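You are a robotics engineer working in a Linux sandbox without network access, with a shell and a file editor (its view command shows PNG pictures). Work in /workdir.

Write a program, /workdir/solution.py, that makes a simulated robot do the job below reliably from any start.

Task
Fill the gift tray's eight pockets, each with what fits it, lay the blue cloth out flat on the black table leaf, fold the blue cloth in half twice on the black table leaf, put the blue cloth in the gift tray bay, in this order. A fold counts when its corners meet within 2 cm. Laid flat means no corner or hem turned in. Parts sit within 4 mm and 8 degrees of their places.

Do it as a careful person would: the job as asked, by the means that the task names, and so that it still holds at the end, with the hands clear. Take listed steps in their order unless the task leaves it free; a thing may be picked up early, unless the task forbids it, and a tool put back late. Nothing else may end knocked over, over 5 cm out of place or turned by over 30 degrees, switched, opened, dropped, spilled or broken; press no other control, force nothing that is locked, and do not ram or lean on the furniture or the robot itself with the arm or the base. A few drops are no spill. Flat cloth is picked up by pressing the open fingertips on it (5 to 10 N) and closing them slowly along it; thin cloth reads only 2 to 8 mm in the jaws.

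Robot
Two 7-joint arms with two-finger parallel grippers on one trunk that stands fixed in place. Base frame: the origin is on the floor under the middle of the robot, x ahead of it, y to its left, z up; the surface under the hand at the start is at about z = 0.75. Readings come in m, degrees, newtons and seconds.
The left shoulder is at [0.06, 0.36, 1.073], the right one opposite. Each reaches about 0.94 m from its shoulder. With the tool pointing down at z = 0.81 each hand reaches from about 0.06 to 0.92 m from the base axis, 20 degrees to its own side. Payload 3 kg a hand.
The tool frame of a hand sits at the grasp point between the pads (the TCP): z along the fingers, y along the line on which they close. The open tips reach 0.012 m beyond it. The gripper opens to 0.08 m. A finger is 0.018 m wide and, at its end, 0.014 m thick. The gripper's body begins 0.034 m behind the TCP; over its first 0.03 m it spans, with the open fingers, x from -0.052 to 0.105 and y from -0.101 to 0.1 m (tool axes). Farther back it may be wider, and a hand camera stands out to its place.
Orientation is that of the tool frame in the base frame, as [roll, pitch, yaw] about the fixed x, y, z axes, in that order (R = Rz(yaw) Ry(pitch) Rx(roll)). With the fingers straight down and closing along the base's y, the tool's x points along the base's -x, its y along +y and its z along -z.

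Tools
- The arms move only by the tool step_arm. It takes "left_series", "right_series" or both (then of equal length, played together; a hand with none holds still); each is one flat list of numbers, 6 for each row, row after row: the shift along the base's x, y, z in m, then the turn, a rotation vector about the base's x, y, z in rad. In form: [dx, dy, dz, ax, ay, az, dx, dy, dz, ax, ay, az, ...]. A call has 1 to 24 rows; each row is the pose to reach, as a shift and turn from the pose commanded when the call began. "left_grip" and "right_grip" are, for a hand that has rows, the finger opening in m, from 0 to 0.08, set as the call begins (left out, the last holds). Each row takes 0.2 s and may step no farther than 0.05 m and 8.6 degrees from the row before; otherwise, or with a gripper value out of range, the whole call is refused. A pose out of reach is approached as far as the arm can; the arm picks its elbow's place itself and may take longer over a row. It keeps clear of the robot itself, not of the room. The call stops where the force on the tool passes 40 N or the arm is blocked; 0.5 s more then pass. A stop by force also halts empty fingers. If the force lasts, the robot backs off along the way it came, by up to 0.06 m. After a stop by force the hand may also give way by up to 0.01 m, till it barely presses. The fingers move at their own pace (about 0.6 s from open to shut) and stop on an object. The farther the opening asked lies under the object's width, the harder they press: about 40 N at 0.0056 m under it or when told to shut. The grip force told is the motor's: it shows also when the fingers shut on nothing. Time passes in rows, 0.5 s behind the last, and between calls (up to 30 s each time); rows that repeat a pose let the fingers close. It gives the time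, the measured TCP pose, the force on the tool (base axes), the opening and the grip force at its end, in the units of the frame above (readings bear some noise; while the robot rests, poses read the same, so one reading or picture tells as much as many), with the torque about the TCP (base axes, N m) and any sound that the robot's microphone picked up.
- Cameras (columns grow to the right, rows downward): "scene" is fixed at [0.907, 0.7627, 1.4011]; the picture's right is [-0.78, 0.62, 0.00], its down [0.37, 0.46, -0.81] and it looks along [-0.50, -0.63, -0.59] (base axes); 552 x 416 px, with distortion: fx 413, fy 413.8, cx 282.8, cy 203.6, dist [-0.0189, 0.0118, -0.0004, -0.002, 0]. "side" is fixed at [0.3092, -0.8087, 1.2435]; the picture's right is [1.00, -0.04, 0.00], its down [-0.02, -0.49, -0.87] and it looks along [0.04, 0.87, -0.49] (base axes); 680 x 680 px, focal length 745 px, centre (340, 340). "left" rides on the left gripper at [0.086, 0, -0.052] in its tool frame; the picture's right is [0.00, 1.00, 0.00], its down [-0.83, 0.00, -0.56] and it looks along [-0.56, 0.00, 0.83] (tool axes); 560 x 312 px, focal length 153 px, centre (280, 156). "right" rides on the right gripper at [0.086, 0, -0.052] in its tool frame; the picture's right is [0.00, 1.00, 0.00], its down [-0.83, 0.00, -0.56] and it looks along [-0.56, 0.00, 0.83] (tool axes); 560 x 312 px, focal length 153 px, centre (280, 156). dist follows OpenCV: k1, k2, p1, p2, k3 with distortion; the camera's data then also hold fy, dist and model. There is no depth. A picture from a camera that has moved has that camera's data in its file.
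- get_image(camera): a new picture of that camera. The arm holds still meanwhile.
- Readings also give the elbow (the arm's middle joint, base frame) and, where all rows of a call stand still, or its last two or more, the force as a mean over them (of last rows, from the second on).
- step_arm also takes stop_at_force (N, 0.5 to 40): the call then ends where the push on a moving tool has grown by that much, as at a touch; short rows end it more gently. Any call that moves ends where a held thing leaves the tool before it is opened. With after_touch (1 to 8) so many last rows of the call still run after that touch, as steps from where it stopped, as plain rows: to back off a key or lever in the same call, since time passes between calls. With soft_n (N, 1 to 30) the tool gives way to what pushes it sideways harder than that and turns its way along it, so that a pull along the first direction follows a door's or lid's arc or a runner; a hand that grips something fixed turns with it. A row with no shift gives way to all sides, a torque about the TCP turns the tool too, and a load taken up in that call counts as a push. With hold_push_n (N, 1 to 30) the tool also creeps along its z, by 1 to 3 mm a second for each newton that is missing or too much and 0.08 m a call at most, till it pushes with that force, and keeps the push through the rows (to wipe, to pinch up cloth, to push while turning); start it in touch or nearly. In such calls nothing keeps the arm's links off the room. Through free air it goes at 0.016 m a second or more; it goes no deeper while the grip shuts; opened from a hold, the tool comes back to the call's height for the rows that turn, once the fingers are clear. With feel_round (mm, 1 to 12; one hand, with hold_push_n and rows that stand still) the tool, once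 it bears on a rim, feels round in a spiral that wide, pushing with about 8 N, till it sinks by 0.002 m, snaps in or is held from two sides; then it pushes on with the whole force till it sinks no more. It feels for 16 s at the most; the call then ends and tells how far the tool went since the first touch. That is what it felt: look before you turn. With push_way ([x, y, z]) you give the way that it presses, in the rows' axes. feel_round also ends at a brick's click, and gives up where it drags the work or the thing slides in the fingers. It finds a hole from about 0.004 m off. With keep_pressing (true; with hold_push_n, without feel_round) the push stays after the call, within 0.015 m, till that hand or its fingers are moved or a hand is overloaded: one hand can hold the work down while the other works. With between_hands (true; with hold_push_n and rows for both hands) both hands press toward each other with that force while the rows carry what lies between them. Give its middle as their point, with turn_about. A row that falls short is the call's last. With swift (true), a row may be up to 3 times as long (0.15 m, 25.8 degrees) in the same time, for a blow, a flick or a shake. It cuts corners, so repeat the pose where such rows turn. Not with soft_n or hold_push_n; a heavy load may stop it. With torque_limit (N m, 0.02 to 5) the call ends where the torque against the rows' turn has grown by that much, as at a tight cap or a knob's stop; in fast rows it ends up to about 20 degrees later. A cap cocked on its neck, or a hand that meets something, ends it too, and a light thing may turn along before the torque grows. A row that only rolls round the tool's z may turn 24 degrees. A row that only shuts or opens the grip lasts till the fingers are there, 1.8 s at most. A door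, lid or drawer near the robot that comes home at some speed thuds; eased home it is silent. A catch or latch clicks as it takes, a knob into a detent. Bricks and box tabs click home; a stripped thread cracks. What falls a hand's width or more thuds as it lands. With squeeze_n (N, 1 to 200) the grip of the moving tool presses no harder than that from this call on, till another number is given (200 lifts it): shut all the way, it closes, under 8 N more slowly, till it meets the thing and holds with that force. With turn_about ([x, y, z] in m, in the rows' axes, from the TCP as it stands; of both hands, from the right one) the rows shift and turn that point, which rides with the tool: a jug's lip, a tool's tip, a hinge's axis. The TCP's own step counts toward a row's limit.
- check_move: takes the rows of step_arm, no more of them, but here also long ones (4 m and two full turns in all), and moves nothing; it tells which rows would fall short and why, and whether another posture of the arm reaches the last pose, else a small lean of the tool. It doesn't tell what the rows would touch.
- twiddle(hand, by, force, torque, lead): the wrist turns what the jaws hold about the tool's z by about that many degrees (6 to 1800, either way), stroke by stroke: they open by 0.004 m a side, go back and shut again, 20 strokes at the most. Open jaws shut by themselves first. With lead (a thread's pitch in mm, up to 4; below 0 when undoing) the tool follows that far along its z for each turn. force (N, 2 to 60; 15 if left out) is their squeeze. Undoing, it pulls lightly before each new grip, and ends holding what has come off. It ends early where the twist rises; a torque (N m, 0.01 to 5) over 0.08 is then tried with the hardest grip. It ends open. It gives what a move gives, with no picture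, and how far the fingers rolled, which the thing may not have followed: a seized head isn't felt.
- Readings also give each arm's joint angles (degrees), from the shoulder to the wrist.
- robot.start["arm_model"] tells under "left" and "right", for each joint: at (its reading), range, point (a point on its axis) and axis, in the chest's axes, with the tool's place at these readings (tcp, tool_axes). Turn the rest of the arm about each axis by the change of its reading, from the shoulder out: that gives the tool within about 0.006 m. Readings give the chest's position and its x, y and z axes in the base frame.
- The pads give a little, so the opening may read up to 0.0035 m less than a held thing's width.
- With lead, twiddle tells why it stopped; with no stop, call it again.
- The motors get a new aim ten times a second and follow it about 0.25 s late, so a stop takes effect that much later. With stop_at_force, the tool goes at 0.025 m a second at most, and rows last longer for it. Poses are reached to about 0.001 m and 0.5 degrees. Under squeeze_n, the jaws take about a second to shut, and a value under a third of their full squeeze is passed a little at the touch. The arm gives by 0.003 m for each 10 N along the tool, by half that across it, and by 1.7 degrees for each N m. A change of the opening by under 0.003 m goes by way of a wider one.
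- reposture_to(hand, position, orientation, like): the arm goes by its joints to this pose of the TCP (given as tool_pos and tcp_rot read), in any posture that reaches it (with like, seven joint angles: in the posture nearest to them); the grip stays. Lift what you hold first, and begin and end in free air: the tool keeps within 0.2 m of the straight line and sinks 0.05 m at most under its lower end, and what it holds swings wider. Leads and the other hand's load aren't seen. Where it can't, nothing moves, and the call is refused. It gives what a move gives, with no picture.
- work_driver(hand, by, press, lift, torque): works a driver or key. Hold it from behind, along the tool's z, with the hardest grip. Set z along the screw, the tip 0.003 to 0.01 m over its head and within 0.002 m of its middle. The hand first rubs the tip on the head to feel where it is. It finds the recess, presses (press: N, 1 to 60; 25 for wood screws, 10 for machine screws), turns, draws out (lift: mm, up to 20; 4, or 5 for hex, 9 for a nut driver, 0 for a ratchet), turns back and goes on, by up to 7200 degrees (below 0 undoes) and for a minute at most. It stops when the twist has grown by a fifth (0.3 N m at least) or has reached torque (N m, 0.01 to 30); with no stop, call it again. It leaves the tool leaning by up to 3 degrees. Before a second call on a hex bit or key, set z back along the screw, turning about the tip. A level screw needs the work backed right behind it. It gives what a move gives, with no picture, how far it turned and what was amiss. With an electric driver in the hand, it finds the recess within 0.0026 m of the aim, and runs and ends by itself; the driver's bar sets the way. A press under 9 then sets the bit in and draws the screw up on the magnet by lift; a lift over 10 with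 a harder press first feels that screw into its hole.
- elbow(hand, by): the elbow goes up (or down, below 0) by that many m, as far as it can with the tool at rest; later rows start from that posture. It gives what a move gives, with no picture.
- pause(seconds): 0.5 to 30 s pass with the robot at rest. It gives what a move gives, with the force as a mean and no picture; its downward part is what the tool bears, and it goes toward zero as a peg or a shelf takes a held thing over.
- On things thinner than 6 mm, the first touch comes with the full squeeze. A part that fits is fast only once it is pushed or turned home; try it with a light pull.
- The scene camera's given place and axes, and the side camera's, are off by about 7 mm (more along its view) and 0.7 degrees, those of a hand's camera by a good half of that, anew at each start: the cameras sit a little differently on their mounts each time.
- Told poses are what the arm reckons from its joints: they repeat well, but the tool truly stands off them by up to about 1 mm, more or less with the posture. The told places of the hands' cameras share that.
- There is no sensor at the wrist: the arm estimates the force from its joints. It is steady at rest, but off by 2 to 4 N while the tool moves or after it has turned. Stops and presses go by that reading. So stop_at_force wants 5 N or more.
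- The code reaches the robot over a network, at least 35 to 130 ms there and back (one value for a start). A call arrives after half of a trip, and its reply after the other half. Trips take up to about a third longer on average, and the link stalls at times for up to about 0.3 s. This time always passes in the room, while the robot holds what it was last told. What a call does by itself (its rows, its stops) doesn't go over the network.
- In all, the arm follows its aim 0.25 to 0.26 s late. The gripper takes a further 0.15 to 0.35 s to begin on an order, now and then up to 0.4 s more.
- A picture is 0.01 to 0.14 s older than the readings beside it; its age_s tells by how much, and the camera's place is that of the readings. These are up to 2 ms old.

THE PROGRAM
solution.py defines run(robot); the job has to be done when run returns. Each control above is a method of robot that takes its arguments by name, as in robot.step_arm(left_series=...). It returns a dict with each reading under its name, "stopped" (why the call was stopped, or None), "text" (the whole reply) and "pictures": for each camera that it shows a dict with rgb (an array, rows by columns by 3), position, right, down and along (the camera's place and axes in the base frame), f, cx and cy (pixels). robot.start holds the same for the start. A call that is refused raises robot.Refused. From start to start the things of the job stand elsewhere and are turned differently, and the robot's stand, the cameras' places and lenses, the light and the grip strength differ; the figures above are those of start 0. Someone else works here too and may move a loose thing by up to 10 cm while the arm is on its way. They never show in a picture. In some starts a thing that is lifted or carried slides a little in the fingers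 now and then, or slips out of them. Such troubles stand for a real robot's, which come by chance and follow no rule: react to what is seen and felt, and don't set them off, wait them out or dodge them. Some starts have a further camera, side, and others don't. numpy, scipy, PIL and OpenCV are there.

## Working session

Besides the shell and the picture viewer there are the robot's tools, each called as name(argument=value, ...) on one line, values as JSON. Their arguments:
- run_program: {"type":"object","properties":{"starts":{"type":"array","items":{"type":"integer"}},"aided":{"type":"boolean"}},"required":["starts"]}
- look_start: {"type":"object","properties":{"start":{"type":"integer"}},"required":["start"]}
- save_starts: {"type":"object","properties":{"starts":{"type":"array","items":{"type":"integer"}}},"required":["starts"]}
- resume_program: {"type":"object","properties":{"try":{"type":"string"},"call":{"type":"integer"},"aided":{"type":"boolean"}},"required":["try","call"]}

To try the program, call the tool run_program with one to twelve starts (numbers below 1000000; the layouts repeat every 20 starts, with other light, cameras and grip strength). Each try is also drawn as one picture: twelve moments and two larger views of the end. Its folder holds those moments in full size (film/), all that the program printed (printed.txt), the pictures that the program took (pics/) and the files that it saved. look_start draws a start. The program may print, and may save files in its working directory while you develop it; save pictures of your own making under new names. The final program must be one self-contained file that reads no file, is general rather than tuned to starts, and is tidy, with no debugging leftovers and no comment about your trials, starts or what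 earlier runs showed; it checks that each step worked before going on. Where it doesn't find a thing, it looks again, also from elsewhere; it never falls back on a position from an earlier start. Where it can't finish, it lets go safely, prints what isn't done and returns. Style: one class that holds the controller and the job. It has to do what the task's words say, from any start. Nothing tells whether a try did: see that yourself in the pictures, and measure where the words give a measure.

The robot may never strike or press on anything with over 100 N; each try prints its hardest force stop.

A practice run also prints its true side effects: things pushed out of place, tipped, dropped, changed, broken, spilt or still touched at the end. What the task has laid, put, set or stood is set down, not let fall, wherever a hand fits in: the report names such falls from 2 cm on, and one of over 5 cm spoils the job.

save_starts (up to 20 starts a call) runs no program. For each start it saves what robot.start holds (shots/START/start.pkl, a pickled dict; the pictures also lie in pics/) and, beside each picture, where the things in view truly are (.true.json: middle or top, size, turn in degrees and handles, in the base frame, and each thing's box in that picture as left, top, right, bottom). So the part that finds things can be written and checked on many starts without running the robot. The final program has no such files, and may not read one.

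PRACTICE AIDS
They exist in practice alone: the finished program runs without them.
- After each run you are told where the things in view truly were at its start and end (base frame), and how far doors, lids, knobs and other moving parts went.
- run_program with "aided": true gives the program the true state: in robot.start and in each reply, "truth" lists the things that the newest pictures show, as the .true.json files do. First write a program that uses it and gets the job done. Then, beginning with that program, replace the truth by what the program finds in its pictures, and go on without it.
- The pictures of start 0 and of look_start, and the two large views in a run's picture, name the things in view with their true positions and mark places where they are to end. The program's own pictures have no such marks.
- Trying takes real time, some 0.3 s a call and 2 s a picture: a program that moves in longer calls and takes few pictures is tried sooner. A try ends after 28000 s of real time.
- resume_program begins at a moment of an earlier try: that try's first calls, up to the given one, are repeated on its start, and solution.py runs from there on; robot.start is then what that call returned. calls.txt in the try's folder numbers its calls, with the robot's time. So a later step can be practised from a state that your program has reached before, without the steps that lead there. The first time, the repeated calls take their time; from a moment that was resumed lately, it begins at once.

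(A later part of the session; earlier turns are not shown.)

```bash
cd /workdir && sed -n 1,420p core.py
```

```text
"""Packs the gift tray: eight parts into their pockets, then the cloth, folded twice, into the bay.

A hand's pose is (x, y, z, yaw, lean) in m and degrees. At yaw 0 and lean 0 the fingers point
down, close along y, and the hand's camera is on the robot's side; lean turns the hand about the
line on which the fingers close. A thing's pose is (x, y, z of its foot, yaw, pitch).
"""
from contextlib import suppress
from itertools import permutations, product
from types import SimpleNamespace as Record

import cv2
import numpy as np
from scipy import ndimage
from scipy.optimize import least_squares
from scipy.spatial.transform import Rotation

HANDS = ("left", "right")
SIDE = {"left": 1, "right": -1}
OTHER = {"left": "right", "right": "left"}
TABLE = 0.75
TIP = 0.012                   # the fingertips reach this far beyond the TCP
TRAVEL = TABLE + 0.1          # TCP height at which a held part clears all that lies on the leaf
HOVER = np.array([0, 0, 0.04, 0, 0])
GRIP_DEPTH = 0.008            # how far the fingertips reach down a part's sides
LEANS = (0, 8, -8, 16, -16, 24)
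LEAF = np.array([0.32, 1.28])
CLOTH = 0.25                  # the side of the square cloth
DIAGONAL = 1.4 * CLOTH
CORNER_INSET = 0.039          # from a corner of the cloth to its pinch
APEX_INSET = 0.018            # from the closed corner of the folded cloth to its grip
TOUCH = TABLE + TIP + 0.002   # TCP height at which the fingertips touch flat cloth
SKIM = 0.02                   # room under the fingertips for cloth that is drawn along
CLEAR = np.array([0.02, 0.04])    # from the work spot to where the cloth has room to turn
ROUNDS = 30                   # drapes and ironings before the cloth is given up
STAND = 0.17                  # x of the front of the robot's stand

# The tray in its own frame: the bay lies toward +y, the foam insert toward -y.
TRAY = np.array([0.186, 0.284])
TRAY_FLOOR, FOAM_TOP, TRAY_RIM = 0.0036, 0.013, 0.016
FOAM_X, FOAM_Y = 0.09, (-0.139, -0.021)
BAY, BAY_Y = np.array([0.176, 0.158]), 0.0585

# The parts in packing order, which keeps the fingers clear of those already packed.
# body: the coloured block or pot that is gripped; edge: its rounding; nose: what stands out from its +x end;
# turns: in how many ways it fits its pocket (0: round); jaws: the hand's yaws in the tray's frame
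# that leave room for the fingers; colour: ranges of hue, saturation, and brightness over the leaf's.
PARTS = {
    "mini driver": Record(body=(0.050, 0.016, 0.016), edge=0.0025, nose=(0.034, 0.003), turns=2,
                          pocket=(-0.042, -0.037), jaws=(0,), colour=((-10, 11), (0.38, 1), (1.2, 2.2))),
    "lens brush": Record(body=(0.046, 0.020, 0.018), edge=0.003, nose=(0.022, 0.015), turns=2,
                         pocket=(0.051, -0.037), jaws=(0,), colour=((41, 66), (0.35, 1), (1.8, 2.8))),
    "hook box": Record(body=(0.040, 0.028, 0.018), edge=0.0002, nose=None, turns=2,
                       pocket=(-0.064, -0.116), jaws=(0, 90), colour=((-60, -5), (0.08, 0.45), (1.6, 3))),
    "wax cube": Record(body=(0.024, 0.024, 0.022), edge=0.0015, nose=None, turns=4,
                       pocket=(-0.018, -0.116), jaws=(0,), colour=((88, 138), (0.25, 1), (1.1, 2))),
    "screw vial": Record(body=(0.022, 0.022, 0.026), edge=0.001, nose=None, turns=0,
                         pocket=(0.068, -0.121), jaws=(0, 90), colour=((0, 360), (0, 0.2), (1.7, 2.4))),
    "pad pot": Record(body=(0.031, 0.031, 0.020), edge=0.001, nose=None, turns=0,
                      pocket=(0.024, -0.115), jaws=(0,), colour=((20, 42), (0.35, 1), (2.3, 3.3))),
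    "gel pot": Record(body=(0.040, 0.040, 0.022), edge=0.001, nose=None, turns=0,
                      pocket=(0.062, -0.079), jaws=(90,), colour=((243, 298), (0.15, 1), (1.3, 2.2))),
    "cleaner bottle": Record(body=(0.066, 0.026, 0.026), edge=0.003, nose=(0.030, 0.02), turns=2,
                             pocket=(-0.036, -0.075), jaws=(0,), colour=((148, 184), (0.22, 1), (1.3, 2.2))),
}
CLOTH_COLOUR = ((190, 226), (0.16, 0.8), (1.2, 2))
TRAY_COLOUR = ((195, 230), (0.2, 1), (0.6, 1))
FOAM_COLOUR = ((0, 360), (0, 0.28), (1.9, 2.8))


class GiftTrayPacker:
    """Drives both arms, reads the hands' cameras and does the job."""

    def __init__(self, robot):
        self.robot = robot
        self.reading = robot.pause(seconds=0.5)
        self.ordered = {hand: self.measured(hand) for hand in HANDS}
        self.pose = {hand: np.r_[self.ordered[hand][0], 0, 0] for hand in HANDS}
        self.mount = {hand: np.zeros(6) for hand in HANDS}
        self.leaf = None
        self.tray = None
        self.spot = None
        self.cloth_at = None
        self.chance = np.random.default_rng(0)
        self.seen = {}
        self.failed = {name: [] for name in PARTS}
        self.moved = []
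        self.packed = set()

    # ------------------------------------------------------------------ geometry

    @staticmethod
    def wrap(angle, about=0.0, period=360.0):
        return (angle - about + period / 2) % period - period / 2 + about

    @staticmethod
    def heading(yaw):
        return np.array([np.cos(np.radians(yaw)), np.sin(np.radians(yaw))])

    @staticmethod
    def bearing(vector):
        return np.degrees(np.arctan2(vector[1], vector[0]))

    @staticmethod
    def axes(pose):
        """The rotation matrix of a thing's pose."""
        (cy, cp), (sy, sp) = np.cos(np.radians(pose[3:5])), np.sin(np.radians(pose[3:5]))
        return np.array([[cy * cp, -sy, cy * sp], [sy * cp, cy, sy * sp], [-sp, 0, cp]])

    def tool_turn(self, pose):
        return Rotation.from_matrix(self.axes(pose) * [-1, 1, -1])

    def to_base(self, pose, points):
        return np.asarray(points) @ self.axes(pose).T + pose[:3]

    def to_own(self, pose, points):
        return (np.asarray(points) - pose[:3]) @ self.axes(pose)

    @staticmethod
    def at_height(pose, z):
        return np.r_[pose[:2], z, pose[3:]]

    @staticmethod
    def box(xs, ys, zs):
        return np.array(list(product(xs, ys, zs)))

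    @staticmethod
    def shoulder(hand):
        return np.array([0.06, 0.36 * SIDE[hand], 1.073])

    def hand_pose(self, hand, point, yaw, lean=0.0):
        """The pose with its yaw brought into the range of the wrist."""
        outward = self.bearing(np.asarray(point[:2]) - self.shoulder(hand)[:2])
        return np.r_[point, self.wrap(yaw, outward - 45 * SIDE[hand]), lean]

    def strain(self, hand, pose):
        """0 where the arm is at ease, growing toward 1 at the end of its reach or wrist turn, or beside the other arm."""
        way = pose[:3] - self.shoulder(hand)
        own = way @ self.axes(pose)
        wrist = np.hypot(np.hypot(*own[:2]) - 0.088, own[2] + 0.207)
        twist = abs(pose[3] - self.bearing(way) + 45 * SIDE[hand])
        room = np.linalg.norm((self.to_base(pose, (0, 0, 0.207)) - self.shoulder(OTHER[hand]))[:2])
        return max(0, (0.235 - wrist) / 0.045, (wrist - 0.66) / 0.035, (twist + abs(pose[4]) - 140) / 22, (0.27 - room) / 0.04)

    # ------------------------------------------------------------------ motion

    def measured(self, hand):
        return (np.array(self.reading[hand + "_tool_pos"]),
                Rotation.from_euler("xyz", self.reading[hand + "_tcp_rot"], degrees=True))

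    def gap(self, hand):
        return self.reading[hand + "_finger_gap"]

    def empty(self, hand):
        return self.gap(hand) < 0.008

    def move(self, ways, step=0.045, grip=None, rest=0, **options):
        """Takes each hand through its list of poses, all together. Tells whether they arrived."""
        for _ in range(12):
            rows = {hand: [self.pose[hand]] for hand in ways}
            for goals in zip(*ways.values()):
                spans = [goal - rows[hand][-1] for hand, goal in zip(ways, goals)]
                count = max(max(np.linalg.norm(s[:3]) / step, np.linalg.norm(s[3:]) / 7, 1) for s in spans)
                for hand, goal in zip(ways, goals):
                    rows[hand] += list(np.linspace(rows[hand][-1], goal, int(np.ceil(count - 1e-6)) + 1)[1:])
            rows, rest = {hand: poses[1:] + poses[-1:] * rest for hand, poses in rows.items()}, 0
            if not self.send({hand: poses[:24] for hand, poses in rows.items()}, grip, options):
                return False
            ways = {hand: poses[24:] for hand, poses in rows.items()}
            if not any(ways.values()):
                misses = np.array([self.pose[hand] - poses[-1] for hand, poses in rows.items()])
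                return bool((np.abs(misses) < (0.006, 0.006, 0.1 if "hold_push_n" in options else 0.006, 4, 4)).all())
        return False

    def send(self, rows, grip, options):
        """One call of step_arm; keeps track of the pose that the robot counts the next rows from."""
        call, ends = dict(options), {}
        for hand, poses in rows.items():
            place, turn = self.ordered[hand]
            shifts = [np.r_[p[:3] - place, (self.tool_turn(p) * turn.inv()).as_rotvec()] for p in poses]
            call[hand + "_series"] = np.ravel(shifts).tolist()
            ends[hand] = np.array(poses[-1])
            if grip is not None:
                call[hand + "_grip"] = float(grip)
        self.reading = self.robot.step_arm(**call)
        stopped = bool(self.reading["stopped"])
        for hand, end in ends.items():
            place, turn = self.measured(hand)
            if (self.tool_turn(end) * turn.inv()).magnitude() > 0.025:
                yaw, lean, _ = Rotation.from_matrix(turn.as_matrix() * [-1, 1, -1]).as_euler("ZYX", degrees=True)
                end[3:] = self.wrap(yaw, end[3]), lean
            if stopped or "hold_push_n" in options or np.linalg.norm(place - end[:3]) > 0.003:
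                end[:3] = place
            self.pose[hand], self.ordered[hand] = end, (end[:3].copy(), self.tool_turn(end))
        return not stopped

    def go(self, hand, *poses, **options):
        return self.move({hand: poses or [self.pose[hand]]}, **options)

    def travel(self, goals, **options):
        """Up, across around the shoulder, and down to each hand's goal."""
        ways = {}
        for hand, goal in goals.items():
            start, end = (self.at_height(p, max(p[2], TRAVEL)) for p in (self.pose[hand], goal))
            middle = (start + end) / 2
            if np.linalg.norm(end[:2] - start[:2]) > 0.15:
                middle[:2] = self.in_reach(hand, middle[:2])
            ways[hand] = [start, middle, end, goal]
        return self.move(ways, **options)

    def lower(self, hand, goal, **options):
        """Goes down to the goal; an arm that is cramped near its shoulder swings its elbow aside for it."""
        if self.go(hand, goal, **options):
            return True
        if self.reading["stopped"]:
            return False
        self.reading = self.robot.elbow(hand=hand, by=-0.08)
        return self.go(hand, goal, **options)

    def settle(self, hand, goal):
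        """Goes to the pose and takes out what error the joints tell."""
        if not self.lower(hand, goal, step=0.015, rest=1):
            return False
        for _ in range(3):
            place, turn = self.measured(hand)
            error = np.r_[goal[:2] - place[:2], 0, (self.tool_turn(goal) * turn.inv()).as_rotvec(degrees=True)[2], 0]
            if np.linalg.norm(error[:2]) < 0.0004 and abs(error[3]) < 0.25:
                break
            self.go(hand, self.pose[hand] + 0.6 * np.clip(error, -1, 1), step=0.015)
        return True

    def in_reach(self, hand, spot, least=0.32):
        way = spot - self.shoulder(hand)[:2]
        return spot + way * (np.clip(np.linalg.norm(way), least, 0.74) / np.linalg.norm(way) - 1)

    def lookout(self, hand, spot, height, yaw=0.0):
        """A pose from which the camera sees the spot on the table from about that height."""
        point = self.in_reach(hand, np.asarray(spot[:2]) + 0.063 * self.heading(yaw))
        return self.hand_pose(hand, np.r_[point, TABLE + height - 0.078], yaw, 20)

    def straighten(self, hand):
        """Brings the elbow back over the arm if it has drifted aside."""
        joints, pose = self.reading[hand + "_joint angles"], self.pose[hand]
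        if abs(joints[2]) > 25:
            outward = self.bearing(pose[:3] - self.shoulder(hand))
            like = [-SIDE[hand] * outward, 0, 0, joints[3], 0, joints[5], SIDE[hand] * (pose[3] - outward)]
            with suppress(self.robot.Refused):
                self.reading = self.robot.reposture_to(hand=hand, position=pose[:3].tolist(), like=[float(a) for a in like],
                                                       orientation=self.tool_turn(pose).as_euler("xyz", degrees=True).tolist())

    def park(self, hand):
        """Puts the hand aside, with its elbow up."""
        goal = np.array([0.38, 0.58 * SIDE[hand], TABLE + 0.28, 0, 0])
        if np.abs(self.pose[hand] - goal).max() > 0.01 and self.travel({hand: goal}):
            self.straighten(hand)

    def make_room(self, hand):
        self.park(OTHER[hand])

    # ------------------------------------------------------------------ pictures

    def look(self, hand):
        """A picture from the hand, with its colours scaled so that the black leaf reads (1, 1, 1)."""
        picture = self.robot.get_image(camera=hand)["pictures"][hand]
        rgb = np.asarray(picture["rgb"], np.float32)
        sample = cv2.blur(rgb, (5, 5))[:200:3, ::3].reshape(-1, 3)
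        grey = sample[np.ptp(sample, axis=1) <= 0.25 * sample.max(1)]
        level = grey.sum(1)
        rgb = rgb / np.maximum(grey[level <= 1.6 * np.percentile(level, 25)].mean(0), 1)
        return Record(hand=hand, rgb=rgb, hsv=cv2.cvtColor(cv2.GaussianBlur(rgb, (0, 0), 0.7), cv2.COLOR_RGB2HSV),
                      axes=np.c_[picture["right"], picture["down"], picture["along"]],
                      place=np.array(picture["position"]), f=picture["f"],
                      centre=np.array([picture["cx"], picture["cy"]]) - 0.5,
                      tool=self.measured(hand), gap=self.gap(hand))

    def camera(self, view):
        """The camera's axes and place, corrected for the way that it sits on its mount."""
        mount = self.mount[view.hand]
        return view.axes @ cv2.Rodrigues(np.radians(mount[:3]))[0], view.place + view.axes @ mount[3:]

    def project(self, view, points):
        axes, place = self.camera(view)
        own = (points - place) @ axes
        return own[..., :2] / np.maximum(own[..., 2:], 0.005) * view.f + view.centre

    def shade(self, view, solids=()):
        """The pixels that the gripper or one of the convex solids covers."""
        place, turn = view.tool
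        finger = np.r_[self.box((-0.011, 0.011), (0, 0.015), (TIP,)), self.box((-0.012, 0.012), (0, 0.03), (-0.04,))]
        gripper = [(finger + [0, view.gap / 2, 0]) * [1, side, 1] for side in (-1, 1)]
        gripper.append(self.box((-0.03, 0.03), (-0.11, 0.11), (-0.036, -0.06)))
        mask = np.zeros(view.rgb.shape[:2], np.uint8)
        for solid in [turn.apply(piece) + place for piece in gripper] + list(solids):
            cv2.fillConvexPoly(mask, cv2.convexHull(self.project(view, solid).round().astype(np.int32)), 1)
        return cv2.dilate(mask, np.ones((5, 5), np.uint8))

    @staticmethod
    def likeness(view, colour):
        """From 0 to 1 for each pixel: how well it has the colour."""
        (hue0, hue1), (sat0, sat1), (dim, bright) = colour
        hue, sat, value = cv2.split(view.hsv)
        fits = ((hue - hue0) % 360 <= hue1 - hue0) & (sat >= sat0) & (sat <= sat1)
        return fits * np.clip((value - dim) / (bright - dim), 0, 1)

    @staticmethod
    def bare(view):
        """The pixels that look like the black leaf."""
        return (view.hsv[..., 2] < 1.7) & (view.hsv[..., 1] < 0.3)

    @staticmethod
    def grid(centre, size, cell):
        """The spots of a map of the table; x runs down its rows, y along them."""
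        xs, ys = (c + cell * np.arange(-(s / 2 // cell), s / 2 // cell + 1) for c, s in zip(centre, size))
        return np.dstack(np.meshgrid(xs, ys, indexing="ij"))

    def chart(self, view, image, spots, z, unseen=0.0):
        """Redraws an image of the view as a map of the level z."""
        pixels = self.project(view, np.dstack([spots, np.full(spots.shape[:2], z)])).astype(np.float32)
        image = image.astype(np.float32)
        image[self.shade(view) > 0] = unseen
        return cv2.remap(image, pixels, None, cv2.INTER_LINEAR, borderValue=unseen)

    def outside(self, spots, centre, size, yaw=0.0):
        """How far each spot lies outside the rectangle; below 0 within it."""
        own = (spots - centre[:2]) @ np.c_[self.heading(yaw), self.heading(yaw + 90)]
        return (np.abs(own) - np.asarray(size[:2]) / 2).max(-1)

    @staticmethod
    def contrast(chart, within, around):
        """For each spot of a map: its mean within a shape set there, less its mean around the shape."""
        kernel = within / within.sum() - around / around.sum()
        return cv2.filter2D(chart, -1, kernel.astype(np.float32), borderType=cv2.BORDER_CONSTANT)

    # ------------------------------------------------------------------ fitting outlines

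    @staticmethod
    def body(name):
        """Points that span the part's body with its rounded edges, in its own frame."""
        part = PARTS[name]
        half, arc = np.array(part.body) / 2 - part.edge, np.radians([0, 30, 60, 90])
        if part.turns:
            corner = half + part.edge * np.array([[np.cos(a) * np.cos(b), np.sin(a) * np.cos(b), np.sin(b)]
                                                  for a in arc for b in arc])
        else:
            corner = np.array([[r * np.cos(a), r * np.sin(a), z] for a in np.radians(range(0, 91, 10))
                               for r, z in half[1:] + part.edge * np.c_[np.cos(arc), np.sin(arc)]])
        return np.vstack([corner * signs for signs in product((-1, 1), repeat=3)]) + [0, 0, part.body[2] / 2]

    def nose(self, name):
        length, _, height = PARTS[name].body
        reach, thick = PARTS[name].nose
        return self.box((0, reach), (-thick / 2, thick / 2), (-thick / 2, thick / 2)) + [length / 2, 0, height / 2]

    def solids(self, name, pose):
        pieces = [self.body(name)] + ([self.nose(name)] if PARTS[name].nose else [])
        return [self.to_base(pose, piece) for piece in pieces]

    @staticmethod
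    def along(corners, spacing):
        """Evenly spaced points on a closed polygon, and the polygon's direction at each."""
        sides = np.roll(corners, -1, 0) - corners
        lengths = np.linalg.norm(sides, axis=1)
        marks = np.arange(spacing / 2, lengths.sum(), spacing)
        which = np.searchsorted(np.cumsum(lengths), marks)
        ways = sides[which] / lengths[which, None]
        return corners[which] + ways * (marks - (np.cumsum(lengths) - lengths)[which])[:, None], ways

    def part_outline(self, name, pose, view, sunk):
        """The silhouette of the part's body above the level sunk, passing over the root of its nose: points and directions."""
        body, (length, _, height) = self.body(name), PARTS[name].body
        pixels = self.project(view, self.to_base(pose, body)).astype(np.float32)
        points, ways = self.along(body[cv2.convexHull(pixels, clockwise=True, returnPoints=False).ravel()], 0.0015)
        shown = np.ones(len(points), bool)
        if PARTS[name].nose:
            thick, aside = PARTS[name].nose[1], np.abs(points[:, 1])
            under = (points[:, 0] > length / 2 - 0.004) & (points[:, 2] < 0.7 * height)
            root = under & (aside < 0.3 * thick - 0.001)
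            points[root, 0], points[root, 2] = length / 2, (height + thick) / 2
            shown = ~under | root | (aside > 0.7 * thick + 0.001)
        shown &= points[:, 2] >= sunk
        return points[shown], ways[shown]

    def tray_outline(self, pose, view, held=()):
        """The rims of the foam and its pockets: points, directions, and the solids that may hide them."""
        foam = self.box((-FOAM_X, FOAM_X), FOAM_Y, (FOAM_TOP,))[[0, 2, 3, 1]]
        points, ways = self.along(foam, 0.004)
        eye = self.to_own(pose, self.camera(view)[1])
        behind_wall = (np.cross(ways, eye - points)[:, 2] < 0) & (ways[:, 0] > -0.5)
        points[behind_wall, 2] = TRAY_RIM
        rims, solids = [(points, ways)], list(held)
        for name, part in PARTS.items():
            x, y = (part.body[0] + (part.nose or (0,))[0]) / 2 + 0.001, part.body[1] / 2 + 0.001
            middle = np.r_[part.pocket, 0]
            if name in self.packed:
                block = self.box((-x, x), (-y, y), (FOAM_TOP - TRAY_FLOOR, part.body[2])) if part.turns else self.body(name)
                solids.append(self.to_base(pose, block + middle + [0, 0, TRAY_FLOOR]))
            elif part.turns:
                rims.append(self.along(self.box((-x, x), (-y, y), (FOAM_TOP,))[[0, 1, 3, 2]] + middle, 0.004))
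            else:
                ring = np.array([np.r_[self.heading(-a) * x, FOAM_TOP] for a in range(0, 360, 10)])
                rims.append(self.along(ring + middle, 0.004))
        return *(np.vstack(column) for column in zip(*rims)), solids

    def find_edges(self, view, pose, outline, reach, bright):
        """Looks for an edge across the outline at each of its points, up to reach pixels away.

        The thing lies to the left of its outline. It is brighter than what is beside it, or else
        is told from that by its colour.
        """
        points, ways, solids = outline(pose, view)
        pixels = self.project(view, self.to_base(pose, points))
        shown = ndimage.map_coordinates(self.shade(view, solids), pixels.T[::-1], order=0, cval=1) == 0
        points, ways, pixels = points[shown], ways[shown], pixels[shown]
        if len(points) < 8:
            return None
        tangents = self.project(view, self.to_base(pose, points + 1e-4 * ways)) - pixels
        normals = tangents[:, ::-1] * [-1, 1] / np.maximum(np.linalg.norm(tangents, axis=1), 1e-9)[:, None]
        offsets = np.arange(-reach - 0.75, reach + 0.76, 0.125)
        lines = (pixels[:, None] + normals[:, None] * offsets[:, None]).astype(np.float32)
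        profiles = cv2.remap(cv2.GaussianBlur(view.rgb, (0, 0), 0.5), lines, None, cv2.INTER_CUBIC,
                             borderMode=cv2.BORDER_REPLICATE)
```

```bash
cd /workdir && sed -n 420,850p core.py
```

```text
                             borderMode=cv2.BORDER_REPLICATE)
        if bright:
            tint = np.tile([1.0, 1.0, 0.0], (len(points), 1))
        else:
            tint = np.median(profiles[:, 0], axis=0) - profiles[:, -4:].mean(1)
            tint -= 0.75 * tint.mean(1, keepdims=True)
        levels = np.einsum("ijk,ik->ij", profiles, tint / np.maximum(np.linalg.norm(tint, axis=1), 1e-6)[:, None])
        drops, offsets = levels[:, :-12] - levels[:, 12:], offsets[6:-6]
        best = (drops * np.exp(-(offsets / reach) ** 2 / (2 if reach > 3 else 20))).argmax(1)
        found = (drops.max(1) > 0.12) & (np.abs(offsets[best]) < reach)
        return Record(view=view, points=points[found], normals=normals[found], count=len(points),
                      pixels=(pixels + normals * offsets[best, None])[found])

    def fit(self, views, outline, pose, play, reaches=(5, 3, 2), bright=False, mount_play=None, seeds=None):
        """Moves the outline onto the edges in the views; with mount_play, the camera on its mount too.

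        play tells how far the pose may be off, along and about the thing's own axes; seeds tell
        where the thing seems to be in each view. Returns the pose and the share of the outline
        that lies on an edge in the worst view.
        """
        hand, start, share = views[0].hand, np.array(pose, float), 0.0
        play = np.r_[play, np.zeros(6) if mount_play is None else mount_play]
        mount, free = self.mount[hand].copy(), np.flatnonzero(play)

        def apply(values):
            change = np.zeros(11)
            change[free] = values * play[free]
            self.mount[hand] = mount + change[5:]
            return np.r_[self.to_base(start, change[:3]), start[3:] + change[3:5]]

        def misses(values, matches):
            at = apply(values)
            return [((self.project(m.view, self.to_base(at, m.points)) - m.pixels) * m.normals).sum(1) for m in matches]

        values = np.zeros(len(free))
        for reach in reaches:
            poses, seeds = seeds or [apply(values)] * len(views), None
            matches = [self.find_edges(view, at, outline, reach, bright) for view, at in zip(views, poses)]
            matches = [match for match in matches if match]
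            if not matches:
                return apply(0 * values), 0.0
            values = least_squares(lambda v: np.concatenate(misses(v, matches) + [np.tile(v / 4, 16)]), values,
                                   loss="cauchy", f_scale=reach / 3).x
            share = min((np.abs(miss) < 1.2).sum() / m.count for miss, m in zip(misses(values, matches), matches))
        return apply(values), share

    def fit_part(self, name, views, pose, play=(0.01, 0.01, 0, 10, 0), sunk=-1.0, hidden=(), **options):
        play = np.multiply(play, [1, 1, 1, PARTS[name].turns > 0, PARTS[name].turns > 0])
        return self.fit(views, lambda at, view: (*self.part_outline(name, at, view, sunk), hidden), pose, play, **options)

    def fit_tray(self, views, pose, held=(), **options):
        return self.fit(views, lambda at, view: self.tray_outline(at, view, held), pose, (0.01, 0.01, 0, 4, 0),
                        bright=True, **options)

    # ------------------------------------------------------------------ finding things

    def spot_leaf(self, views):
        """The middle of the black leaf."""
        spots = self.grid((0.5, 0), (0.76, 1.8), 0.004)
        dark = np.where(spots[..., 1] > 0, *(self.chart(view, self.bare(view), spots, TABLE, 0.5) for view in views))
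        out = self.outside(self.grid((0, 0), LEAF + 0.06, 0.004), np.zeros(2), LEAF)
        score = self.contrast(dark, (out < 0) & (out > -0.03), out > 0)
        return spots.reshape(-1, 2)[score.argmax()] if score.max() > 0.25 else None

    def spot_tray(self, view, near=None):
        """The tray's pose from one picture: anywhere on the leaf, or close to the pose near."""
        if near is None:
            spots, yaws, least = self.grid((self.leaf[0], view.place[1]), (0.6, 1.1), 0.004), range(-180, 180, 4), 0.8
        else:
            spots, yaws, least = self.grid(near[:2], (0.44, 0.44), 0.004), [near[3]], 0.3
        foam, blue = (self.chart(view, self.likeness(view, colour), spots, TABLE + FOAM_TOP, 0.4)
                      for colour in (FOAM_COLOUR, TRAY_COLOUR))
        window, best = self.grid((0, 0), (0.38, 0.38), 0.004), (least, None)
        for yaw in yaws:
            out = self.outside(window, np.zeros(2), TRAY, yaw)
            bay = window @ self.heading(yaw + 90) > FOAM_Y[1]
            ring = (out > 0.002) & (out < 0.02)
            score = self.contrast(foam, (out < -0.002) & ~bay, ring | (out < 0) & bay)
            score += self.contrast(blue, (out < 0) & bay, ring | (out < 0) & ~bay)
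            if score.max() > best[0]:
                best = score.max(), np.r_[spots.reshape(-1, 2)[score.argmax()], TABLE, yaw, 0]
        if best[1] is None:
            return None
        unmoved = near is not None and np.linalg.norm((best[1] - near)[:2]) < 0.006
        return self.fit_tray([view], near if unmoved else best[1], reaches=(5, 3, 2))[0]

    def spot_part(self, name, view, centre, size, wary=False):
        """The likeliest pose of the part within that area, and a score from 0 to 1."""
        part, spots = PARTS[name], self.grid(centre, size, 0.002)
        z = TABLE + 0.9 * part.body[2]
        doubt = self.near_bottle(view, spots, z) if name == "screw vial" else 0
        if wary:
            doubt = doubt + 0.25 * (self.outside(spots, self.leaf, LEAF) > 0)
            doubt += 0.2 * (self.outside(spots, self.tray, TRAY, self.tray[3]) < 0)
            doubt += sum(0.08 * (np.linalg.norm(spots - tried[:2], axis=2) < 0.03) for _, tried in self.failed[name])
        chart = self.chart(view, self.likeness(view, part.colour), spots, z)
        chart = cv2.morphologyEx(chart, cv2.MORPH_CLOSE, np.ones((5, 5), np.uint8))
        window, best = self.grid((0, 0), (0.1, 0.1), 0.002), (-1, None)
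        for yaw in np.arange(0, 360 / part.turns, 7.5) if part.turns else [0]:
            if part.turns:
                out = self.outside(window, np.zeros(2), part.body, yaw)
            else:
                out = np.linalg.norm(window, axis=2) - part.body[0] / 2
            score = self.contrast(chart, out < 0, (out > 0.002) & (out < 0.01)) - doubt
            if score.max() > best[0]:
                best = score.max(), np.r_[spots.reshape(-1, 2)[score.argmax()], TABLE, yaw, 0]
        return best[1], best[0]

    def near_bottle(self, view, spots, z):
        """A penalty for grey things that join the bottle: its cap looks much like the vial."""
        bottle = self.chart(view, self.likeness(view, PARTS["cleaner bottle"].colour), spots, z) > 0.5
        return 0.4 * ndimage.binary_dilation(ndimage.binary_opening(bottle, iterations=2), np.ones((3, 3)), 9)

    def point_nose(self, name, pose, view):
        """The pose, turned round if the part's nose is at the other end."""
        if not PARTS[name].nose:
            return pose
        (length, _, height), (reach, thick) = PARTS[name].body, PARTS[name].nose
        xs, z = length / 2 + reach * np.linspace(0.3, 0.85, 12), [(height + thick) / 2]
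        aside = thick / 2 + np.linspace(0.003, 0.007, 7)
        strips = np.array([self.box(xs, ys, z) for ys in (thick * np.linspace(-0.3, 0.3, 7), aside, -aside)])

        def stands_out(turn):
            pixels = self.project(view, self.to_base(pose + [0, 0, 0, turn, 0], strips)).astype(np.float32)
            on, *beside = np.median(cv2.remap(view.rgb, pixels, None, cv2.INTER_LINEAR), axis=1)
            coloured = max(0, np.ptp(on) - 0.3 * on.max())
            if name == "lens brush":
                step = min(abs((on - off).mean()) + 3 * np.ptp(on - off) for off in beside)
                return step - 2 * max(0, on.max() - 1.7) - 3 * coloured
            return min(abs((on - off).mean()) for off in beside) - 3 * coloured

        turn = max((0, 180), key=lambda end: max(stands_out(end + error) for error in range(-6, 7)))
        return pose + [0, 0, 0, turn, 0]

    def find_leaf_and_tray(self):
        for x, height in ((0.5, 0.45), (0.4, 0.5), (0.6, 0.4)):
            self.travel({hand: self.lookout(hand, (x, 0.3 * SIDE[hand]), height) for hand in HANDS}, grip=0.08)
            views = [self.look(hand) for hand in HANDS]
            self.leaf = self.spot_leaf(views)
            if self.leaf is not None:
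                self.tray = self.spot_tray(views[1])
                return self.find_tray()
        raise RuntimeError("the black table leaf was not found")

    def find_tray(self):
        """Looks for the tray from above where it was, then from elsewhere."""
        spots = [(self.leaf[0], y) for y in (-0.35, -0.1, -0.55, 0.15)]
        for spot in spots if self.tray is None else [self.tray[:2]] + spots:
            self.travel({"right": self.lookout("right", spot, 0.28)})
            pose = self.spot_tray(self.look("right"))
            if pose is not None:
                self.tray = pose
                return
        raise RuntimeError("the gift tray was not found")

    def calibrate_right(self):
        """Learns how the right camera sits on its mount from views of the foam from all round."""
        for _ in range(3):
            middle, views = self.to_base(self.tray, [0, np.mean(FOAM_Y), 0])[:2], []
            for yaw, aside, z in ((0, 0.1, 0.11), (-75, 0, 0.08), (0, -0.1, 0.11), (105, 0, 0.08)):
                spot = middle + 0.03 * self.heading(yaw) + [0, aside]
                point = self.in_reach("right", spot)
                lean = 20 * (yaw == 0 and np.linalg.norm(point - spot) > 0.005)
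                self.go("right", self.hand_pose("right", np.r_[point, TABLE + z], yaw, lean), rest=1)
                views.append(self.look("right"))
            seeds = [self.spot_tray(view, self.tray) for view in views]
            if all(seed is not None for seed in seeds):
                pose, share = self.fit_tray(views, self.tray, reaches=(3, 3, 2), seeds=seeds,
                                            mount_play=[0.5] * 3 + [0.005] * 3)
                if share > 0.7:
                    self.tray = pose
                    return
            self.mount["right"] = np.zeros(6)
            self.find_tray()
        raise RuntimeError("the pockets could not be measured")

    def calibrate_left(self, name, pose):
        """Learns the left camera's offset on its mount from two opposite views of a part."""
        views = []
        for yaw in (-90, 90):
            self.travel({"left": self.lookout("left", pose, 0.18, yaw)})
            views.append(self.look("left"))
        seeds = [self.spot_part(name, view, pose[:2], (0.12, 0.12))[0] for view in views]
        seeds = [np.r_[seed[:3], self.wrap(seed[3], pose[3], 360 / (PARTS[name].turns or 360)), 0] for seed in seeds]
        _, share = self.fit_part(name, views, pose, seeds=seeds, mount_play=[0, 0, 0, 0.005, 0.005, 0.003])
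        if share < 0.6:
            self.mount["left"] = np.zeros(6)

    def survey(self, attempt=0):
        """Looks over the whole leaf with both hands and notes where each part seems to be."""
        x, height = self.leaf[0] + (0, 0.06, -0.06)[attempt % 3], (0.34, 0.3, 0.38)[attempt % 3]
        best = dict.fromkeys(PARTS, (None, 0.3))
        for ys in ((0.16, -0.36), (0.44, -0.1)):
            self.travel({hand: self.lookout(hand, (x, y + self.leaf[1]), height) for hand, y in zip(HANDS, ys)}, grip=0.08)
            for view, name in product([self.look(hand) for hand in HANDS], PARTS):
                found = self.spot_part(name, view, (self.leaf[0] + 0.04, view.place[1]), (0.46, 0.48), wary=True)
                best[name] = max(best[name], found, key=lambda candidate: candidate[1])
        self.seen = {name: pose for name, (pose, _) in best.items() if pose is not None}

    # ------------------------------------------------------------------ the parts

    def seat(self, name, turn=0.0):
        """The pose of the part's body in its pocket, turned by that much against the tray."""
        part = PARTS[name]
        spot = part.pocket - self.heading(turn) * (part.nose or (0,))[0] / 2
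        return np.r_[self.to_base(self.tray, np.r_[spot, TRAY_FLOOR]), self.tray[3] + turn, 0]

    def holding_pose(self, hand, name, pose, grip):
        """Where the hand is when it holds the part, lying at that pose, by its top."""
        z = pose[2] + PARTS[name].body[2] - GRIP_DEPTH + self.heading(abs(grip.lean)) @ (TIP, 0.005)
        return self.hand_pose(hand, np.r_[pose[:2], z], pose[3] + grip.turn, grip.lean)

    def grip_strain(self, hand, name, pose, grip):
        held = self.holding_pose(hand, name, pose, grip)
        return max(self.strain(hand, held), self.strain(hand, held + HOVER))

    def clutter(self, name, pose, view):
        """The spots round a part where the fingers would meet the cloth or another part."""
        spots = self.grid(pose[:2], (0.14, 0.14), 0.002)
        colours = [CLOTH_COLOUR] + [part.colour for other, part in PARTS.items() if other != name]
        chart = self.chart(view, np.max([self.likeness(view, colour) for colour in colours], 0), spots, TABLE + 0.015)
        return spots[(chart > 0.6) & (self.outside(spots, pose, PARTS[name].body, pose[3]) > 0.002)]

    def grips(self, hand, name, pose, clutter):
        """The ways in which that hand can pick the part up, each with a cost."""
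        part = PARTS[name]
        for turn, lean in product(range(0, 360, 180 if part.nose else 90 if part.turns else 15), LEANS):
            grip = Record(hand=hand, turn=turn, lean=lean, width=part.body[1 - turn // 90 % 2])
            strain = self.grip_strain(hand, name, pose, grip)
            if strain < 1:
                yaw = pose[3] + turn
                crowd = np.clip(0.004 - self.outside(clutter, pose, (0.018, grip.width + 0.042), yaw), 0, 0.008).sum()
                palm = self.to_base(np.r_[pose[:3], yaw, 0], self.box((-0.06, 0.03), (-0.1, 0.1), (0,)))
                beyond = max(0, palm[:, 0].max() - self.leaf[0] - LEAF[0] / 2 - 0.03)
                grip.cost = 4 * strain + abs(lean) / 10 + 20 * crowd + 60 * beyond + abs(self.wrap(yaw, 20) - 20) / 400
                grip.cost += sum(0.2 + 0.6 * (abs(self.wrap(tried[3] - yaw)) < 40) + 0.3 * (tried[4] == lean)
                                 for by, tried in self.failed[name] if by == hand)
                yield grip

    def seats(self, name, grip):
        """The turns against the tray with which the right hand can set the part in, each after its cost."""
        part = PARTS[name]
        for jaws, half in product(part.jaws, (0, 180)):
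            turn = (jaws + half - grip.turn) % 360
            strain = self.grip_strain("right", name, self.seat(name, turn), grip)
            if strain < 1 and grip.lean >= -8 and (not part.turns or turn % (360 // part.turns) == 0):
                yield 4 * strain + 0.3 * (jaws != part.jaws[0]) + 2 * bool(part.nose and turn), turn

    def plan_grip(self, name, pose, clutter):
        """The best grip: one that takes the part to its pocket, or one that first moves it to a better spot."""
        least = min((cost + abs(lean) / 10 for turn, lean in product(range(0, 360, 90), LEANS)
                     for cost, _ in self.seats(name, Record(turn=turn, lean=lean))), default=0)
        plans = []
        for hand in HANDS:
            for grip in self.grips(hand, name, pose, clutter):
                ways = [(least + 1.2, None)] + (list(self.seats(name, grip)) if hand == "right" else [])
                plans += [Record(**{**vars(grip), "cost": grip.cost + cost, "seat": turn}) for cost, turn in ways]
        direct = [plan for plan in plans if plan.seat is not None and self.moved.count(name) > 1]
        return min(direct or plans, key=lambda plan: plan.cost, default=None)

    def inspect(self, name, hand, yaw):
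        """Looks down on where the part was seen. Returns its pose and the view, or None."""
        self.make_room(hand)
        for _ in range(3):
            self.travel({hand: self.lookout(hand, self.seen[name], 0.18, yaw)}, grip=0.08, rest=1)
            view = self.look(hand)
            pose, score = self.spot_part(name, view, self.seen[name][:2], (0.3, 0.3))
            if score < 0.5:
                break
            moved = np.linalg.norm(pose[:2] - self.seen[name][:2])
            self.seen[name] = pose
            if moved < 0.03:
                pose = self.point_nose(name, self.fit_part(name, [view], pose)[0], view)
                return pose, view
        del self.seen[name]
        return None

    def pick(self, name):
        """Picks the part up. Returns the grip, or None if the hand is still empty."""
        grip, view = self.plan_grip(name, self.seen[name], np.zeros((0, 2))), None
        for _ in range(2):
            if grip and (view is None or view.hand != grip.hand):
                found = self.inspect(name, grip.hand, np.clip(self.wrap(self.seen[name][3] + grip.turn), -45, 90))
                if not found:
                    return None
                pose, view = found
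                if grip.hand == "left" and not self.mount["left"].any():
                    self.calibrate_left(name, pose)
                    pose = self.fit_part(name, [view], pose, reaches=(7, 4, 2))[0]
                grip = self.plan_grip(name, pose, self.clutter(name, pose, view))
        if not grip:
            self.push_into_reach(self.seen.pop(name))
            return None
        grip.spot = self.free_spot(grip.hand) if grip.seat is None or name in self.moved else None
        above = self.holding_pose(grip.hand, name, pose, grip) + HOVER
        if view.hand == grip.hand and self.travel({grip.hand: above}, grip=grip.width + 0.014, rest=1):
            pose = self.measure(name, pose, [view, self.look(grip.hand)])
            if pose is not None and self.close_on(name, pose, grip):
                return grip
        self.failed[name].append((grip.hand, above))
        if len(self.failed[name]) % 2 == 0:
            del self.seen[name]
        return None

    def push_into_reach(self, pose):
        """Pushes a part ahead that lies too close under a shoulder to be gripped."""
        hand = "left" if pose[1] > 0 else "right"
        if np.linalg.norm(pose[:2] - self.shoulder(hand)[:2]) < 0.3:
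            behind = np.r_[pose[:2] - [0.035, 0], TOUCH + 0.005, 0, 35]
            self.make_room(hand)
            self.travel({hand: behind + [0.1, 0, 0.06, 0, 0]}, grip=0.012)
            self.go(hand, behind + HOVER, behind, behind + [0.09, 0, 0, 0, 0], step=0.02, stop_at_force=12)

    def measure(self, name, pose, views):
        """The part's exact pose from a view from above and a slanting one; None if they disagree."""
        on_leaf, share = self.fit_part(name, views, self.at_height(pose, TABLE + 0.001))
        if share < 0.7:
            seeds = [pose, np.r_[self.spot_part(name, views[1], pose[:2], (0.14, 0.14))[0][:3], pose[3:]]]
            raised, better = self.fit_part(name, views, pose, (0.01, 0.01, 0.03, 10, 15), seeds=seeds, reaches=(6, 4, 3, 2))
            if better > 0.6 and TABLE + 0.002 < raised[2] < TABLE + 0.035:
                return raised
        return self.at_height(on_leaf, TABLE) if share > 0.55 else None

    def close_on(self, name, pose, grip):
        """Goes down on the part, shuts the fingers, notes how it lies between them, and lifts."""
        hand, held = grip.hand, self.holding_pose(grip.hand, name, pose, grip)
        held[3] = self.wrap(held[3], self.pose[hand][3])
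        if self.lower(hand, held + HOVER / 3) and self.lower(hand, held, step=0.005, stop_at_force=9):
            self.go(hand, grip=0, squeeze_n=200)
            grip.pose, grip.tool = pose, np.r_[self.measured(hand)[0], self.pose[hand][3:]]
            grip.sight = self.sight(name, grip, self.look(hand))
            if grip.sight is not None and abs(grip.sight) < 0.007:
                return self.go(hand, held + HOVER / 2, step=0.007) or self.go(hand, held + HOVER)
            self.go(hand, grip=grip.width + 0.014)
        self.go(hand, self.at_height(self.pose[hand], TRAVEL))
        return False

    def carried(self, grip):
        """The pose of the held part if it has not slid."""
        now = np.r_[self.measured(grip.hand)[0], self.pose[grip.hand][3:]]
        return np.r_[self.to_base(now, self.to_own(grip.tool, grip.pose[:3]) * [1, 0, 1]), now[3] - grip.turn, 0]

    def sight(self, name, grip, view):
        """How far the held part seems shifted from where it should be; None if it is gone."""
        if abs(self.gap(grip.hand) + 0.0015 - grip.width) > 0.003:
            return None
        expected = self.carried(grip)
        beyond = self.to_base(self.pose[grip.hand], self.box((0.012, 0.06), (-0.03, 0.03), (-0.004, 0.02)))
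        pose, share = self.fit_part(name, [view], expected, (0.005, 0.005, 0, 0, 0), hidden=[beyond], reaches=(7, 4, 2.5))
        return (pose - expected)[:2] @ self.heading(self.pose[grip.hand][3]) if share > 0.4 else None

    def holds(self, name, grip, view):
        """Whether the part is still in the fingers the way it was gripped."""
        sight = self.sight(name, grip, view)
        return sight is not None and abs(sight - grip.sight) < 0.0011 * max(2, self.moved.count(name) + 1)

    def free_spot(self, hand):
        """A bare spot on the leaf that both hands reach."""
        self.make_room(hand)
        self.travel({hand: self.lookout(hand, (self.leaf[0], 0.12), 0.3)})
        view, spots = self.look(hand), self.grid((self.leaf[0], 0.1), (0.4, 0.8), 0.004)
        bare = (self.chart(view, self.bare(view), spots, TABLE) > 0.5) & (self.outside(spots, self.leaf, LEAF) < -0.01)
        room = 0.004 * ndimage.distance_transform_edt(bare & (self.outside(spots, self.tray, TRAY, self.tray[3]) > 0))
        far = np.max([np.linalg.norm(spots - self.shoulder(h)[:2], axis=2) for h in HANDS], 0)
        score = np.minimum(room, 0.075) - 0.05 * far - np.maximum(far - 0.73, 0)
        return spots.reshape(-1, 2)[score.argmax()]

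    def set_down(self, name, grip):
        """Sets the held part back, or on its new spot, turned so that the right hand can pack it from there."""
        hand, pose = grip.hand, grip.pose
        if grip.spot is not None:
            poses = [np.r_[grip.spot, TABLE, self.tray[3] + turn, 0] for turn in (0, 180, 90, 270)]
            pose = min(poses, key=lambda at: round(self.grip_strain(hand, name, at, grip), 1))
        held = self.holding_pose(hand, name, pose, grip)
        self.travel({hand: held + HOVER / 2})
        self.go(hand, held - HOVER / 40, step=0.004, stop_at_force=6)
        self.go(hand, grip=grip.width + 0.014)
        self.go(hand, self.at_height(self.pose[hand], TRAVEL))
        self.seen[name] = pose
        self.moved.append(name)

    def insert(self, name, grip):
        """Carries the held part to its pocket and sets it in. Tells whether it did."""
        hand = grip.hand
        for _ in range(3):
            held = self.holding_pose(hand, name, self.seat(name, grip.seat), grip)
            if not self.travel({hand: held + HOVER}, rest=1):
                return False
            view = self.look(hand)
            if not self.holds(name, grip, view):
                return False
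            pose, share = self.fit_tray([view], self.tray, self.solids(name, self.carried(grip)), reaches=(4, 2))
            if share > 0.65:
                self.tray = pose
                break
            self.find_tray()
        else:
            return False
        goal = self.holding_pose(hand, name, self.seat(name, grip.seat), grip)
        goal[3] = self.wrap(goal[3], held[3])
        goal[:2] -= self.carried(grip)[:2] - self.measured(hand)[0][:2]
        if not self.sink(name, goal):
            return False
        self.go(hand, grip=grip.width + 0.0035)
        self.go(hand, self.pose[hand] + HOVER / 2, held + HOVER, rest=1)
        return True

    def sink(self, name, goal):
        """Lowers the held part into its pocket, feeling round for it if the part lands on the rim.
        A part that has slid down in the fingers stops early, yet well below where it stops on the rim."""
        hand, over = "right", goal[2] + FOAM_TOP - TRAY_FLOOR + 0.003
        tips = self.heading(abs(goal[4])) @ (TIP, 0.009) + 0.0012
        lowest = max(goal[2], TABLE + tips + (FOAM_TOP if PARTS[name].nose else TRAY_RIM))
        home, stops = max(lowest + 0.0012, goal[2] + (0.0025 if PARTS[name].nose else 0.004)), {}
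        for shift in ((0, 0), (2, 0), (-2, 0), (0, 1.5), (0, -1.5), None, (3.5, 0), (-3.5, 0), (2, 1.5), (-2, -1.5)):
            if shift is None:
                home = max(home, max(stops.values()) - 0.004)
                shift = min(stops, key=lambda tried: stops[tried] >= home)
            if not self.settle(hand, np.r_[self.to_base(goal, np.r_[shift, 0] / 1000)[:2], over, goal[3:]]) or self.empty(hand):
                return False
            for _ in range(2):
                self.lower(hand, self.at_height(self.pose[hand], lowest), step=0.002, stop_at_force=6)
                stops[shift] = self.measured(hand)[0][2]
                if stops[shift] < lowest + 0.0012:
                    break
            if stops[shift] < home:
                return True
            self.go(hand, self.at_height(self.pose[hand], over))
        return False

    def cooler_than_foam(self, view):
```

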